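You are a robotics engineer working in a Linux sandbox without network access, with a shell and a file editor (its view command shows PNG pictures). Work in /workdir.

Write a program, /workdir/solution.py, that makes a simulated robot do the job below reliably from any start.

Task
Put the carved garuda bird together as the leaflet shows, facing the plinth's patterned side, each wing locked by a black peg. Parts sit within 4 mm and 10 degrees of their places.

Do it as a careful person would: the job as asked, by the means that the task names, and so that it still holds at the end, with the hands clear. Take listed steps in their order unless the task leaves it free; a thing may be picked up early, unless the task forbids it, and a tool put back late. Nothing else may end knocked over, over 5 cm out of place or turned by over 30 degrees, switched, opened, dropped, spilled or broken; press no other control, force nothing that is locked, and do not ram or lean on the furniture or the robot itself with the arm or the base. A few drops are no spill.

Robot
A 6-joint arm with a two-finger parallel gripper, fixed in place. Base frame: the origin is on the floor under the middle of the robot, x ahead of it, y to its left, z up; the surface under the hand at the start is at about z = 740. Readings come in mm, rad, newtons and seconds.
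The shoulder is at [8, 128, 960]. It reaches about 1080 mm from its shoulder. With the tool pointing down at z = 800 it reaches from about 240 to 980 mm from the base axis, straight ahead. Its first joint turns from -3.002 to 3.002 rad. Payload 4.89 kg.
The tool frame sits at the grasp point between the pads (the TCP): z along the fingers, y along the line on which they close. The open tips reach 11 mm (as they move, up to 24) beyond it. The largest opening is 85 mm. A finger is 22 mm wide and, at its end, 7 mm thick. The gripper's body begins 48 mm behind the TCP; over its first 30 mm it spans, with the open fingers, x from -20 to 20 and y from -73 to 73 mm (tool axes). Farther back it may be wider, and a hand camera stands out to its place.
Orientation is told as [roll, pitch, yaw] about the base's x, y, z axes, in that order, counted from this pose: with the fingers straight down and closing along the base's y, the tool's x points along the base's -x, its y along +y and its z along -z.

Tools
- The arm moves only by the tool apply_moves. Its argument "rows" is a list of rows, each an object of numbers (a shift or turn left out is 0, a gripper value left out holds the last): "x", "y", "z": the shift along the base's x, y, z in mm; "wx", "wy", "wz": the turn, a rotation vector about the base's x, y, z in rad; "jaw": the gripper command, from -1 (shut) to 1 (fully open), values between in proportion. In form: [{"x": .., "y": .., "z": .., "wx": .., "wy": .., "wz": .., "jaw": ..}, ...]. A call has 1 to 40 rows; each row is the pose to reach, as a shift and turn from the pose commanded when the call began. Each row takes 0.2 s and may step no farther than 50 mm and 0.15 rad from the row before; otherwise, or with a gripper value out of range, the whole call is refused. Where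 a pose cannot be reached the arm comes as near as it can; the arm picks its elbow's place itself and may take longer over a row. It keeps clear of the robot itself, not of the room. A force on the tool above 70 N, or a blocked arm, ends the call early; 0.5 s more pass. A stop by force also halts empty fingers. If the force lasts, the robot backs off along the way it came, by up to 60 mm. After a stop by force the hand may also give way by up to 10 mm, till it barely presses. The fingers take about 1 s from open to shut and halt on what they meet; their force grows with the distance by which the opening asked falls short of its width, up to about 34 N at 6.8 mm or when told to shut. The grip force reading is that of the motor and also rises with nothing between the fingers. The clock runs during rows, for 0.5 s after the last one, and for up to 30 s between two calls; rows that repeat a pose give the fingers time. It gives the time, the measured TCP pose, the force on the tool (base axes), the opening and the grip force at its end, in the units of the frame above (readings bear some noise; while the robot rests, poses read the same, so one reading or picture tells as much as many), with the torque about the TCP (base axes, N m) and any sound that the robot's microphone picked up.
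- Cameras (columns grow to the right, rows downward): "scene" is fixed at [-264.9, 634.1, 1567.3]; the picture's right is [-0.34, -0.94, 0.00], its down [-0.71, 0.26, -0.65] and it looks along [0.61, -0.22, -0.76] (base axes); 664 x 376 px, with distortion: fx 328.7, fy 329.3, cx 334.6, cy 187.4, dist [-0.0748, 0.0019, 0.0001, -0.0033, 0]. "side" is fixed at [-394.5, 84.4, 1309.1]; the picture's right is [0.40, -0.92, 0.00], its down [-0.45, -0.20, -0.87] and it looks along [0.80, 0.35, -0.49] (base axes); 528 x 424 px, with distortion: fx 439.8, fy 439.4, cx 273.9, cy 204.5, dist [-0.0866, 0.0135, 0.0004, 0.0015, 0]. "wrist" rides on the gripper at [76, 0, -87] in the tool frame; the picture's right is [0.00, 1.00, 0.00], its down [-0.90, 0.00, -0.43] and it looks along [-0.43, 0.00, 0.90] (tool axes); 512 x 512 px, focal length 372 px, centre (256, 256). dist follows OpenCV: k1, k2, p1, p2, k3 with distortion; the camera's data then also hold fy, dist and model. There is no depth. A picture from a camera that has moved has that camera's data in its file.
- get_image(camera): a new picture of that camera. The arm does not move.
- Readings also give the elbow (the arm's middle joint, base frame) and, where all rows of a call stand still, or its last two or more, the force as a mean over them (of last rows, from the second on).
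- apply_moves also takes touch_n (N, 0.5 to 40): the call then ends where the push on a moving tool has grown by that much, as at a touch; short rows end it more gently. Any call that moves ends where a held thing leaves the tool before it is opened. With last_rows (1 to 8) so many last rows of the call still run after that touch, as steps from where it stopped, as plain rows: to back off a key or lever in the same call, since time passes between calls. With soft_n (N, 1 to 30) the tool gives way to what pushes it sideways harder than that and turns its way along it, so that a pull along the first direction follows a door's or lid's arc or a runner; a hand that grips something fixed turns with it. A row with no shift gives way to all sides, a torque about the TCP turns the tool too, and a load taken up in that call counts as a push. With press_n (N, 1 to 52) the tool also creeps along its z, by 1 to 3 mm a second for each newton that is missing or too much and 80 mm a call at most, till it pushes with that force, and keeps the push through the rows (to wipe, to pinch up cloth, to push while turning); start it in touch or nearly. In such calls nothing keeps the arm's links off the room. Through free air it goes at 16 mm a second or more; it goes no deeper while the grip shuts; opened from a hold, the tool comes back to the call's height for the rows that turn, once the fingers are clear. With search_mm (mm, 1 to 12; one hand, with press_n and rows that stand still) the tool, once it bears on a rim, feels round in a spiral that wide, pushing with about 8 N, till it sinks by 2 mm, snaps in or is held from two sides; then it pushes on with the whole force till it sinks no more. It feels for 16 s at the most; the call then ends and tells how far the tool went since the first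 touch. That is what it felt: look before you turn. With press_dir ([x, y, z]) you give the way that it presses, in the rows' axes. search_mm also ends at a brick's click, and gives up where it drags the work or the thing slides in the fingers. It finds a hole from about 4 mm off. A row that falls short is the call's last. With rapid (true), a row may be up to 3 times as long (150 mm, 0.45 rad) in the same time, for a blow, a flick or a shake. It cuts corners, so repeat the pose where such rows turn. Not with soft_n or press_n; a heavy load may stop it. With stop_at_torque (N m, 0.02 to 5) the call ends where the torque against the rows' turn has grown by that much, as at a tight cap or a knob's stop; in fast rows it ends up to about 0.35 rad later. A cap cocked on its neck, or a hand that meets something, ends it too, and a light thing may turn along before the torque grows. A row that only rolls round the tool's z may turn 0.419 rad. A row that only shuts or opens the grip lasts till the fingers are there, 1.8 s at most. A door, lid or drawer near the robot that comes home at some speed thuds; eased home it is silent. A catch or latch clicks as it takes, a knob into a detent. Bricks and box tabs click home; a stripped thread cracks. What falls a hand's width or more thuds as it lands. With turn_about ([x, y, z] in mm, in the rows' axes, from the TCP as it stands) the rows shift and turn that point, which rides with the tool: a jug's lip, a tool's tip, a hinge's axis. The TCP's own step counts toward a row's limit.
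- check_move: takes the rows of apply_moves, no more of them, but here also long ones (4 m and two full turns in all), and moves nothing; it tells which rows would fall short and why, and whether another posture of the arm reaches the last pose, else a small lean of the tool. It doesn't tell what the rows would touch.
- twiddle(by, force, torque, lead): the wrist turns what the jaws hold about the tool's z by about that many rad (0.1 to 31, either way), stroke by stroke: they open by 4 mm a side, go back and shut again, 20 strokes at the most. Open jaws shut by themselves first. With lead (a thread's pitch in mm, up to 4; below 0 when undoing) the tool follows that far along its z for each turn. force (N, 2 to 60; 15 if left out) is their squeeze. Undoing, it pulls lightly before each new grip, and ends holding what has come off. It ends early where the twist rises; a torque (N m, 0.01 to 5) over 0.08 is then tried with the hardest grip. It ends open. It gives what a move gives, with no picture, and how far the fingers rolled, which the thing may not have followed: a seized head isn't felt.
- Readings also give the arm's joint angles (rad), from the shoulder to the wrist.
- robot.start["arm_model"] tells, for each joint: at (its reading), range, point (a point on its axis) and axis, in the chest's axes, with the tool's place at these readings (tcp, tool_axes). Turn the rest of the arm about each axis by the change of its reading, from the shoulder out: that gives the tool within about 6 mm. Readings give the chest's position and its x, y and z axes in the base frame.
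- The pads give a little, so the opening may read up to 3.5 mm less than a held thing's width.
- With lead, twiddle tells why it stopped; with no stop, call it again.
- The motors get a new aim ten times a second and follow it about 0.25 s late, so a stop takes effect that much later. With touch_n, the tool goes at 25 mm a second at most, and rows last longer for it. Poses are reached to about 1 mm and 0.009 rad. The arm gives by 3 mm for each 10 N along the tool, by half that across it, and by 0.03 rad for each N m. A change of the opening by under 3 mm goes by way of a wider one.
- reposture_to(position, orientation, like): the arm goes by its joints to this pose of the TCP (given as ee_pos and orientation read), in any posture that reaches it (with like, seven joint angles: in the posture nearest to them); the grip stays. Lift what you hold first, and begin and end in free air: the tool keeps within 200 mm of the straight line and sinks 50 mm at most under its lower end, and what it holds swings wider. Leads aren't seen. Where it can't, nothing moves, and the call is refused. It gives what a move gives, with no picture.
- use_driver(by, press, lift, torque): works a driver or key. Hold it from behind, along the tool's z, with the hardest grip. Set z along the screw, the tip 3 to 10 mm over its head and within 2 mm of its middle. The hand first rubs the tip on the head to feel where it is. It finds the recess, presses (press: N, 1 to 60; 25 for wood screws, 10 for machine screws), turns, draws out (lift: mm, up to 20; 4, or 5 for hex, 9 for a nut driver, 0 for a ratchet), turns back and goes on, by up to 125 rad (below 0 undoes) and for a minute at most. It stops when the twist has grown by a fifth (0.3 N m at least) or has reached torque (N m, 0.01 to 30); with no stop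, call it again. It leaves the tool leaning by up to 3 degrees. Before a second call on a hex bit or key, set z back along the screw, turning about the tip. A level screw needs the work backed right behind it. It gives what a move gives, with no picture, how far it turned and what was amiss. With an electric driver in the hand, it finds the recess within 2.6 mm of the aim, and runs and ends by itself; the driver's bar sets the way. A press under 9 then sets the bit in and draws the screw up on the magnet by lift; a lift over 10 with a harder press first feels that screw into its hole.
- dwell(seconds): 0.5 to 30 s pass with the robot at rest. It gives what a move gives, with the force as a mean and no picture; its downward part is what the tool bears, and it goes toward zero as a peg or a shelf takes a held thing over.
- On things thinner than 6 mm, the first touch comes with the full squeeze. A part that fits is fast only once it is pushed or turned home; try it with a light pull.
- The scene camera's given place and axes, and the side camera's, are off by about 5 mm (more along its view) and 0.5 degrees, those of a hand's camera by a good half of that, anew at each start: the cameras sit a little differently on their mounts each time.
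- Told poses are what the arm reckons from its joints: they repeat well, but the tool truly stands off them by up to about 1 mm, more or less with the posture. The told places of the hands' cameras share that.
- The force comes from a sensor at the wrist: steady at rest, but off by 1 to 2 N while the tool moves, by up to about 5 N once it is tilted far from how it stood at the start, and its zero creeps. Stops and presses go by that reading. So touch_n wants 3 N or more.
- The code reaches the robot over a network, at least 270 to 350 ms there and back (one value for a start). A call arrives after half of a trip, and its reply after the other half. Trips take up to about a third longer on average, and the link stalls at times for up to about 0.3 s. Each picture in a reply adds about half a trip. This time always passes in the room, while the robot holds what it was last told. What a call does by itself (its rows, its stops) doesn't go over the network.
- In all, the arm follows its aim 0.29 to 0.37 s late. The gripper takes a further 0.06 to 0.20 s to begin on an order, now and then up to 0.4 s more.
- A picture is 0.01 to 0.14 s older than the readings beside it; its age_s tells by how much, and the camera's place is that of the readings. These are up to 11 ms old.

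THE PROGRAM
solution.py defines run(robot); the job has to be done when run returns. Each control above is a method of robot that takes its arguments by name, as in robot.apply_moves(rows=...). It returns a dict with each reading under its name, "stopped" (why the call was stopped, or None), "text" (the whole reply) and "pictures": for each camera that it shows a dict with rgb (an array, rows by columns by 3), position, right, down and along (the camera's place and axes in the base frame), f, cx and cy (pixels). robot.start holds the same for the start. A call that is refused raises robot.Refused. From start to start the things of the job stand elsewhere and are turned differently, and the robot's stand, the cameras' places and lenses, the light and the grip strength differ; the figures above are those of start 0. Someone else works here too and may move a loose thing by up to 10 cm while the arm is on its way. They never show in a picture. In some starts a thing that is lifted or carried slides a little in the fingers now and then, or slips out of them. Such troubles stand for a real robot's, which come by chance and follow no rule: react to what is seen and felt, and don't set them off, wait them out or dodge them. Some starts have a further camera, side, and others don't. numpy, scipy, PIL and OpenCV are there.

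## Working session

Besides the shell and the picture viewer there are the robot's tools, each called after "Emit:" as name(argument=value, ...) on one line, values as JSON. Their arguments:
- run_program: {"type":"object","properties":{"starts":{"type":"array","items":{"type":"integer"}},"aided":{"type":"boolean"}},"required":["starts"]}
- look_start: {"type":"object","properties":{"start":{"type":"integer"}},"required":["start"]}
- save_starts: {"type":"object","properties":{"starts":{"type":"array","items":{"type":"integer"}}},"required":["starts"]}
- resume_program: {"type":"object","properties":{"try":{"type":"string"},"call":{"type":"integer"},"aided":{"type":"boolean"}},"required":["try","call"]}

Start 0 reads:
clock: 0.0
ee_pos: [507.1, 326.2, 1019.3]
orientation: [0.0, 0.002, 0.0]
force: [0.0, 0.0, 0.0]
wrist_torque: [0.0, 0.0, 0.0]
width: 85.3
grip_force: 0.0
joint angles: [0.386, 0.15, 0.0, 1.73, 1.878, 1.569, 0.386]
elbow: [116.2, 29.9, 1380.1]
chest position: [0.2, -0.0, 959.9]
chest axes: [[1.0, 0.0002, 0.0], [-0.0002, 1.0, 0.0], [0.0, 0.0, 1.0]]
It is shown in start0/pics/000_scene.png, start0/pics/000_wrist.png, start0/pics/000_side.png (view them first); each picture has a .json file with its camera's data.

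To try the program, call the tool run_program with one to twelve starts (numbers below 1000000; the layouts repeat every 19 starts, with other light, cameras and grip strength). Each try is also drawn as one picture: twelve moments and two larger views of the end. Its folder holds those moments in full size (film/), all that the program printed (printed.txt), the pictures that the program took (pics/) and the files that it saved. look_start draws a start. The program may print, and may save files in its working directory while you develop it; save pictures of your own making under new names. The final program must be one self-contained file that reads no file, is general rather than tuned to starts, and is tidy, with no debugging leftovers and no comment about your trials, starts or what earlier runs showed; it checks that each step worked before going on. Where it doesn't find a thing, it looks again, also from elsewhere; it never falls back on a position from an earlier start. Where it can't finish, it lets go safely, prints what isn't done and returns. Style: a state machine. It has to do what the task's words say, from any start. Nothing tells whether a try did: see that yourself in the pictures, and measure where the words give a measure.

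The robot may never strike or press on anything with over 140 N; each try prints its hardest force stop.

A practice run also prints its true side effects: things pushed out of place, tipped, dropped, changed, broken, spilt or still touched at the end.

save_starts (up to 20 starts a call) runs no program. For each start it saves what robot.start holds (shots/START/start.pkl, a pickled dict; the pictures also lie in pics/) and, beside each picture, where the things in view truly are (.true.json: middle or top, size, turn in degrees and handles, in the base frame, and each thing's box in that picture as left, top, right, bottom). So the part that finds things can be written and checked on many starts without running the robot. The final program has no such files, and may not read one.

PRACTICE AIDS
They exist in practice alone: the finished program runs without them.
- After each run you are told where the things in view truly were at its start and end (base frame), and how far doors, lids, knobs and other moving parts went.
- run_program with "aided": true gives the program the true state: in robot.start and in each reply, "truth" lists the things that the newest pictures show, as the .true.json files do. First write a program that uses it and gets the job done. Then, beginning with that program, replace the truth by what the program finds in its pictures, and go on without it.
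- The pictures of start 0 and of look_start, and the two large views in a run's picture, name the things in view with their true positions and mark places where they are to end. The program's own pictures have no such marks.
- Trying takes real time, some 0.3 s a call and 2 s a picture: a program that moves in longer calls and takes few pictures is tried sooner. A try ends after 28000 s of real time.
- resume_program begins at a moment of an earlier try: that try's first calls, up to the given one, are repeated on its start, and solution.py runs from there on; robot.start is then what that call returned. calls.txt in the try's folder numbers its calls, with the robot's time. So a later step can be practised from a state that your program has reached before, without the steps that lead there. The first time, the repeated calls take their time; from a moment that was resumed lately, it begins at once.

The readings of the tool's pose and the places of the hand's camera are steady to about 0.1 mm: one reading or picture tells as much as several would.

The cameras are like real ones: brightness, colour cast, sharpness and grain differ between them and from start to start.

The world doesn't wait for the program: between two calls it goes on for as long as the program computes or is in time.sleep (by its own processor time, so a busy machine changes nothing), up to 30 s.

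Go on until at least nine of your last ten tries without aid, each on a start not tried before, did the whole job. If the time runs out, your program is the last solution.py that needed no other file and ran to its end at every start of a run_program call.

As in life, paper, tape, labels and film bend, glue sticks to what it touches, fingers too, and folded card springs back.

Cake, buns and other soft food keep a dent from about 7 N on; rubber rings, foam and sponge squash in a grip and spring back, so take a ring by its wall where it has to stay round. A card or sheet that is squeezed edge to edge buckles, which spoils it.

```bash
cd /workdir && ls -laR . | head -50 && cat start0/pics/*.json
```

```text
.:
total 16
drwxr-xr-x  4 agent agent 4096 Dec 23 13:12 .
drwxr-xr-x 22 root  root  4096 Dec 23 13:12 ..
drwxr-xr-x  2 agent agent 4096 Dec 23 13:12 pics
drwxr-xr-x  3 agent agent 4096 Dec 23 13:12 start0

./pics:
total 8
drwxr-xr-x 2 agent agent 4096 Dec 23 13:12 .
drwxr-xr-x 4 agent agent 4096 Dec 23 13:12 ..

./start0:
total 12
drwxr-xr-x 3 agent agent 4096 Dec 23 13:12 .
drwxr-xr-x 4 agent agent 4096 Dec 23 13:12 ..
drwxr-xr-x 2 agent agent 4096 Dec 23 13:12 pics

./start0/pics:
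total 1076
drwxr-xr-x 2 agent agent   4096 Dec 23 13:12 .
drwxr-xr-x 3 agent agent   4096 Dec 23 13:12 ..
-rw-r--r-- 1 agent agent    277 Jan  1  1970 000_scene.json
-rw-r--r-- 1 agent agent 387879 Jan  1  1970 000_scene.png
-rw-r--r-- 1 agent agent    274 Jan  1  1970 000_side.json
-rw-r--r-- 1 agent agent 352977 Jan  1  1970 000_side.png
-rw-r--r-- 1 agent agent    193 Jan  1  1970 000_wrist.json
-rw-r--r-- 1 agent agent 335637 Jan  1  1970 000_wrist.png
{"position": [-264.9, 634.1, 1567.3], "right": [-0.3386, -0.9409, 0.0], "down": [-0.7146, 0.2571, -0.6505], "along": [0.6121, -0.2202, -0.7595], "f": 328.7, "cx": 334.6, "cy": 187.4, "fy": 329.3, "dist": [-0.0748, 0.0019, 0.0001, -0.0033, 0], "model": "radial", "age_s": 0.087}{"position": [-394.5, 84.4, 1309.1], "right": [0.4025, -0.9154, 0.0], "down": [-0.4506, -0.1982, -0.8704], "along": [0.7968, 0.3504, -0.4923], "f": 439.8, "cx": 273.9, "cy": 204.5, "fy": 439.4, "dist": [-0.0866, 0.0135, 0.0004, 0.0015, 0], "model": "radial", "age_s": 0.046}{"position": [430.9, 325.4, 1106.1], "right": [0.0001, 1.0, 0.0015], "down": [0.9036, -0.0007, 0.4283], "along": [0.4283, 0.0013, -0.9036], "f": 372.2, "cx": 256.0, "cy": 256.0, "age_s": 0.055}
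```

View /workdir/start0/pics/000_scene.png

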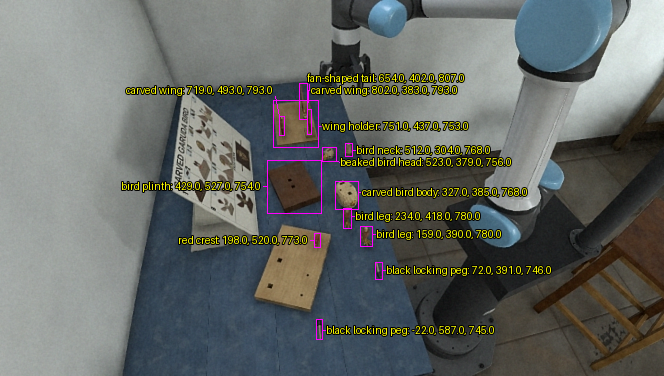

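View /workdir/start0/pics/000_wrist.png

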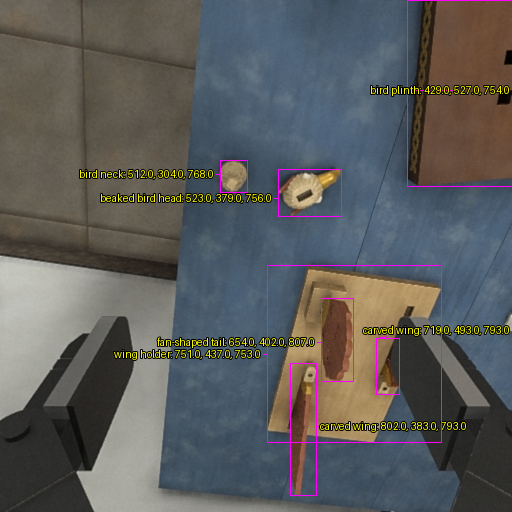

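View /workdir/start0/pics/000_side.png

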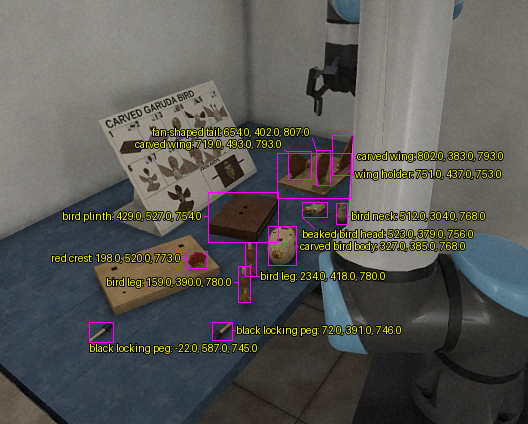

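Emit:
save_starts(starts=[0,1,2,3,4,5,6,7,8,9,10,11,12,13,14,15,16,17,18])

```text
shots/0: start.pkl, pics/000_scene.true.json, pics/000_wrist.true.json, pics/000_side.true.json
shots/1: start.pkl, pics/000_scene.true.json, pics/000_wrist.true.json, pics/000_side.true.json
shots/2: start.pkl, pics/000_scene.true.json, pics/000_wrist.true.json, pics/000_side.true.json
shots/3: start.pkl, pics/000_scene.true.json, pics/000_wrist.true.json, pics/000_side.true.json
shots/4: start.pkl, pics/000_scene.true.json, pics/000_wrist.true.json, pics/000_side.true.json
shots/5: start.pkl, pics/000_scene.true.json, pics/000_wrist.true.json, pics/000_side.true.json
shots/6: start.pkl, pics/000_scene.true.json, pics/000_wrist.true.json, pics/000_side.true.json
shots/7: start.pkl, pics/000_scene.true.json, pics/000_wrist.true.json, pics/000_side.true.json
shots/8: start.pkl, pics/000_scene.true.json, pics/000_wrist.true.json, pics/000_side.true.json
shots/9: start.pkl, pics/000_scene.true.json, pics/000_wrist.true.json, pics/000_side.true.json
shots/10: start.pkl, pics/000_scene.true.json, pics/000_wrist.true.json, pics/000_side.true.json
shots/11: start.pkl, pics/000_scene.true.json, pics/000_wrist.true.json, pics/000_side.true.json
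shots/12: start.pkl, pics/000_scene.true.json, pics/000_wrist.true.json, pics/000_side.true.json
shots/13: start.pkl, pics/000_scene.true.json, pics/000_wrist.true.json, pics/000_side.true.json
shots/14: start.pkl, pics/000_scene.true.json, pics/000_wrist.true.json, pics/000_side.true.json
shots/15: start.pkl, pics/000_scene.true.json, pics/000_wrist.true.json, pics/000_side.true.json
shots/16: start.pkl, pics/000_scene.true.json, pics/000_wrist.true.json, pics/000_side.true.json
shots/17: start.pkl, pics/000_scene.true.json, pics/000_wrist.true.json, pics/000_side.true.json
shots/18: start.pkl, pics/000_scene.true.json, pics/000_wrist.true.json, pics/000_side.true.json
```

```bash
cd /workdir && nproc && free -g && python3 -V && pip list 2>/dev/null | head -50; ls shots/0 pics | head -30
```

```text
2
               total        used        free      shared  buff/cache   available
Mem:               3           0           3           0           0           3
Swap:              0           0           0
Python 3.13.15
pics:

shots/0:
pics
start.pkl
```

```bash
cd /workdir && ls shots/*/pics | head -30; cat shots/0/pics/000_scene.true.json; echo; python3 -c "
import pickle,numpy,scipy,cv2,PIL
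print(numpy.__version__,scipy.__version__,cv2.__version__,PIL.__version__)
d=pickle.load(open('shots/0/start.pkl','rb'))
for k,v in d.items():
    if k=='pictures':
        for c,p in v.items(): print(c,{a:(b if a!='rgb' else b.shape) for a,b in p.items()})
    else: print(k,v)
"; python3 -c "import torch" ; python3 -c "import sklearn"; python3 -c "import matplotlib"; python3 -c "import mujoco"; which gcc g++ cc clang; python3 -c "import numba"
```

```text
shots/0/pics:
000_scene.json
000_scene.png
000_scene.true.json
000_side.json
000_side.png
000_side.true.json
000_wrist.json
000_wrist.png
000_wrist.true.json

shots/1/pics:
000_scene.json
000_scene.png
000_scene.true.json
000_side.json
000_side.png
000_side.true.json
000_wrist.json
000_wrist.png
000_wrist.true.json

shots/10/pics:
000_scene.json
000_scene.png
000_scene.true.json
000_side.json
000_side.png
000_side.true.json
000_wrist.json
{"time_s": 0.0, "things": [{"name": "bird plinth", "centre": [429.0, 527.0, 754.0], "size": [170.0, 120.0, 28.0], "yaw": 5.0, "tilt": 0, "foot_top_z": [740.0, 768.0], "box": [267, 160, 321, 213]}, {"name": "carved bird body", "centre": [327.0, 385.0, 768.0], "size": [56.0, 92.0, 56.0], "yaw": -81.0, "tilt": 0, "foot_top_z": [740.0, 796.0], "box": [335, 181, 358, 209]}, {"name": "bird leg", "centre": [234.0, 418.0, 780.0], "size": [22.0, 40.0, 81.0], "yaw": -96.0, "tilt": 0, "foot_top_z": [740.0, 821.0], "box": [343, 208, 351, 228]}, {"name": "carved wing", "centre": [719.0, 493.0, 793.0], "size": [127.0, 12.0, 98.0], "yaw": 171.0, "tilt": 0, "foot_top_z": [744.0, 842.0], "box": [279, 116, 284, 135]}, {"name": "black locking peg", "centre": [-22.0, 587.0, 745.0], "size": [12.0, 12.0, 47.0], "yaw": 113.0, "tilt": 83, "foot_top_z": [735.0, 755.0], "box": [316, 319, 322, 339]}, {"name":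 "bird leg", "centre": [159.0, 390.0, 780.0], "size": [22.0, 40.0, 81.0], "yaw": -64.0, "tilt": 0, "foot_top_z": [740.0, 821.0], "box": [360, 226, 372, 246]}, {"name": "carved wing", "centre": [802.0, 383.0, 793.0], "size": [127.0, 12.0, 98.0], "yaw": -9.0, "tilt": 0, "foot_top_z": [744.0, 842.0], "box": [299, 83, 307, 119]}, {"name": "black locking peg", "centre": [72.0, 391.0, 746.0], "size": [12.0, 12.0, 47.0], "yaw": -102.0, "tilt": 90, "foot_top_z": [740.0, 752.0], "box": [375, 262, 382, 279]}, {"name": "fan-shaped tail", "centre": [654.0, 402.0, 807.0], "size": [76.0, 7.0, 110.0], "yaw": -9.0, "tilt": 0, "foot_top_z": [752.0, 862.0], "box": [307, 109, 311, 134]}, {"name": "bird neck", "centre": [512.0, 304.0, 768.0], "size": [25.0, 25.0, 56.0], "yaw": -33.0, "tilt": 0, "foot_top_z": [740.0, 796.0], "box": [345, 143, 352, 156]}, {"name": "beaked bird head", "centre": [523.0, 379.0, 756.0], "size": [34.0, 60.0, 32.0], "yaw": -151.0, "tilt": 0, "foot_top_z": [740.0, 772.0], "box": [322, 147, 336, 161]}, {"name": "red crest", "centre": [198.0, 520.0, 773.0], "size": [42.0, 7.0, 45.0], "yaw": -33.0, "tilt": 0, "foot_top_z": [751.0, 796.0], "box": [314, 233, 320, 247]}, {"name": "wing holder", "centre": [751.0, 437.0, 753.0], "size": [250.0, 150.0, 26.0], "yaw": -9.0, "tilt": 0, "foot_top_z": [740.0, 766.0], "box": [273, 100, 318, 147]}]}
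2.3.5 1.16.1 4.12.0 12.3.0
stopped None
text clock: 0.0
ee_pos: [507.1, 326.2, 1019.3]
orientation: [0.0, 0.002, 0.0]
force: [0.0, 0.0, 0.0]
wrist_torque: [0.0, 0.0, 0.0]
width: 85.3
grip_force: 0.0
joint angles: [0.386, 0.15, 0.0, 1.73, 1.878, 1.569, 0.386]
elbow: [116.2, 29.9, 1380.1]
chest position: [0.2, -0.0, 959.9]
chest axes: [[1.0, 0.0002, 0.0], [-0.0002, 1.0, 0.0], [0.0, 0.0, 1.0]]
clock 0.0
ee_pos [507.1, 326.2, 1019.3]
orientation [0.0, 0.002, 0.0]
force [0.0, 0.0, 0.0]
wrist_torque [0.0, 0.0, 0.0]
width 85.3
grip_force 0.0
joint angles [0.386, 0.15, 0.0, 1.73, 1.878, 1.569, 0.386]
elbow [116.2, 29.9, 1380.1]
chest position [0.2, -0.0, 959.9]
chest axes [[1.0, 0.0002, 0.0], [-0.0002, 1.0, 0.0], [0.0, 0.0, 1.0]]
scene {'position': array([-264.9,  634.1, 1567.3]), 'right': array([-0.3386, -0.9409,  0.    ]), 'down': array([-0.7146,  0.2571, -0.6505]), 'along': array([ 0.6121, -0.2202, -0.7595]), 'f': 328.7, 'cx': 334.6, 'cy': 187.4, 'fy': 329.3, 'dist': array([-0.0748,  0.0019,  0.0001, -0.0033,  0.    ]), 'model': 'radial', 'age_s': 0.087, 'rgb': (376, 664, 3)}
wrist {'position': array([ 430.9,  325.4, 1106.1]), 'right': array([1.0e-04, 1.0e+00, 1.5e-03]), 'down': array([ 9.036e-01, -7.000e-04,  4.283e-01]), 'along': array([ 0.4283,  0.0013, -0.9036]), 'f': 372.2, 'cx': 256.0, 'cy': 256.0, 'age_s': 0.055, 'rgb': (512, 512, 3)}
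side {'position': array([-394.5,   84.4, 1309.1]), 'right': array([ 0.4025, -0.9154,  0.    ]), 'down': array([-0.4506, -0.1982, -0.8704]), 'along': array([ 0.7968,  0.3504, -0.4923]), 'f': 439.8, 'cx': 273.9, 'cy': 204.5, 'fy': 439.4, 'dist': array([-0.0866,  0.0135,  0.0004,  0.0015,  0.    ]), 'model': 'radial', 'age_s': 0.046, 'rgb': (424, 528, 3)}
arm_model {'at': [0.38502, 0.1501, 0.0, 1.7291, 1.87763, 1.5694, 0.38554], 'range': [[-2.96706, 2.96706], [-1.65806, 1.95477], [0.0, 0.0], [0.03491, 2.86234], [-1.15192, 4.76475], [-2.96706, 2.96706], [-3.05433, 3.05433]], 'point': [[60.0, 0.0, 0.0], [8.2, 127.9, 0.0], [8.2, 127.9, 0.0], [116.2, 30.3, 420.2], [462.4, 170.6, 301.3], [414.7, 288.3, 301.3], [507.2, 326.0, 201.1]], 'axis': [[0.0, 0.0, 1.0], [-0.3756, 0.9268, 0.0], [0.0, 0.0, 0.0], [-0.3756, 0.9268, 0.0], [0.3756, -0.9268, 0.0], [-0.9268, -0.3756, 0.0014], [-0.0019, 0.0008, -1.0]], 'slides': [False, False, False, False, False, False, False], 'tcp': [506.9, 326.1, 59.1], 'tool_axes': [[-1.0, 0.0005, 0.0019], [0.0005, 1.0, 0.0008], [-0.0019, 0.0008, -1.0]]}Traceback (most recent call last):
  File "<string>", line 1, in <module>
    import torch
ModuleNotFoundError: No module named 'torch'
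Traceback (most recent call last):
  File "<string>", line 1, in <module>
    import sklearn
ModuleNotFoundError: No module named 'sklearn'
Traceback (most recent call last):
  File "<string>", line 1, in <module>
    import matplotlib
ModuleNotFoundError: No module named 'matplotlib'
which: no gcc in (/usr/local/sbin:/usr/local/bin:/usr/sbin:/usr/bin:/sbin:/bin)
which: no g++ in (/usr/local/sbin:/usr/local/bin:/usr/sbin:/usr/bin:/sbin:/bin)
which: no cc in (/usr/local/sbin:/usr/local/bin:/usr/sbin:/usr/bin:/sbin:/bin)
which: no clang in (/usr/local/sbin:/usr/local/bin:/usr/sbin:/usr/bin:/sbin:/bin)
Traceback (most recent call last):
  File "<string>", line 1, in <module>
    import numba
ModuleNotFoundError: No module named 'numba'
```

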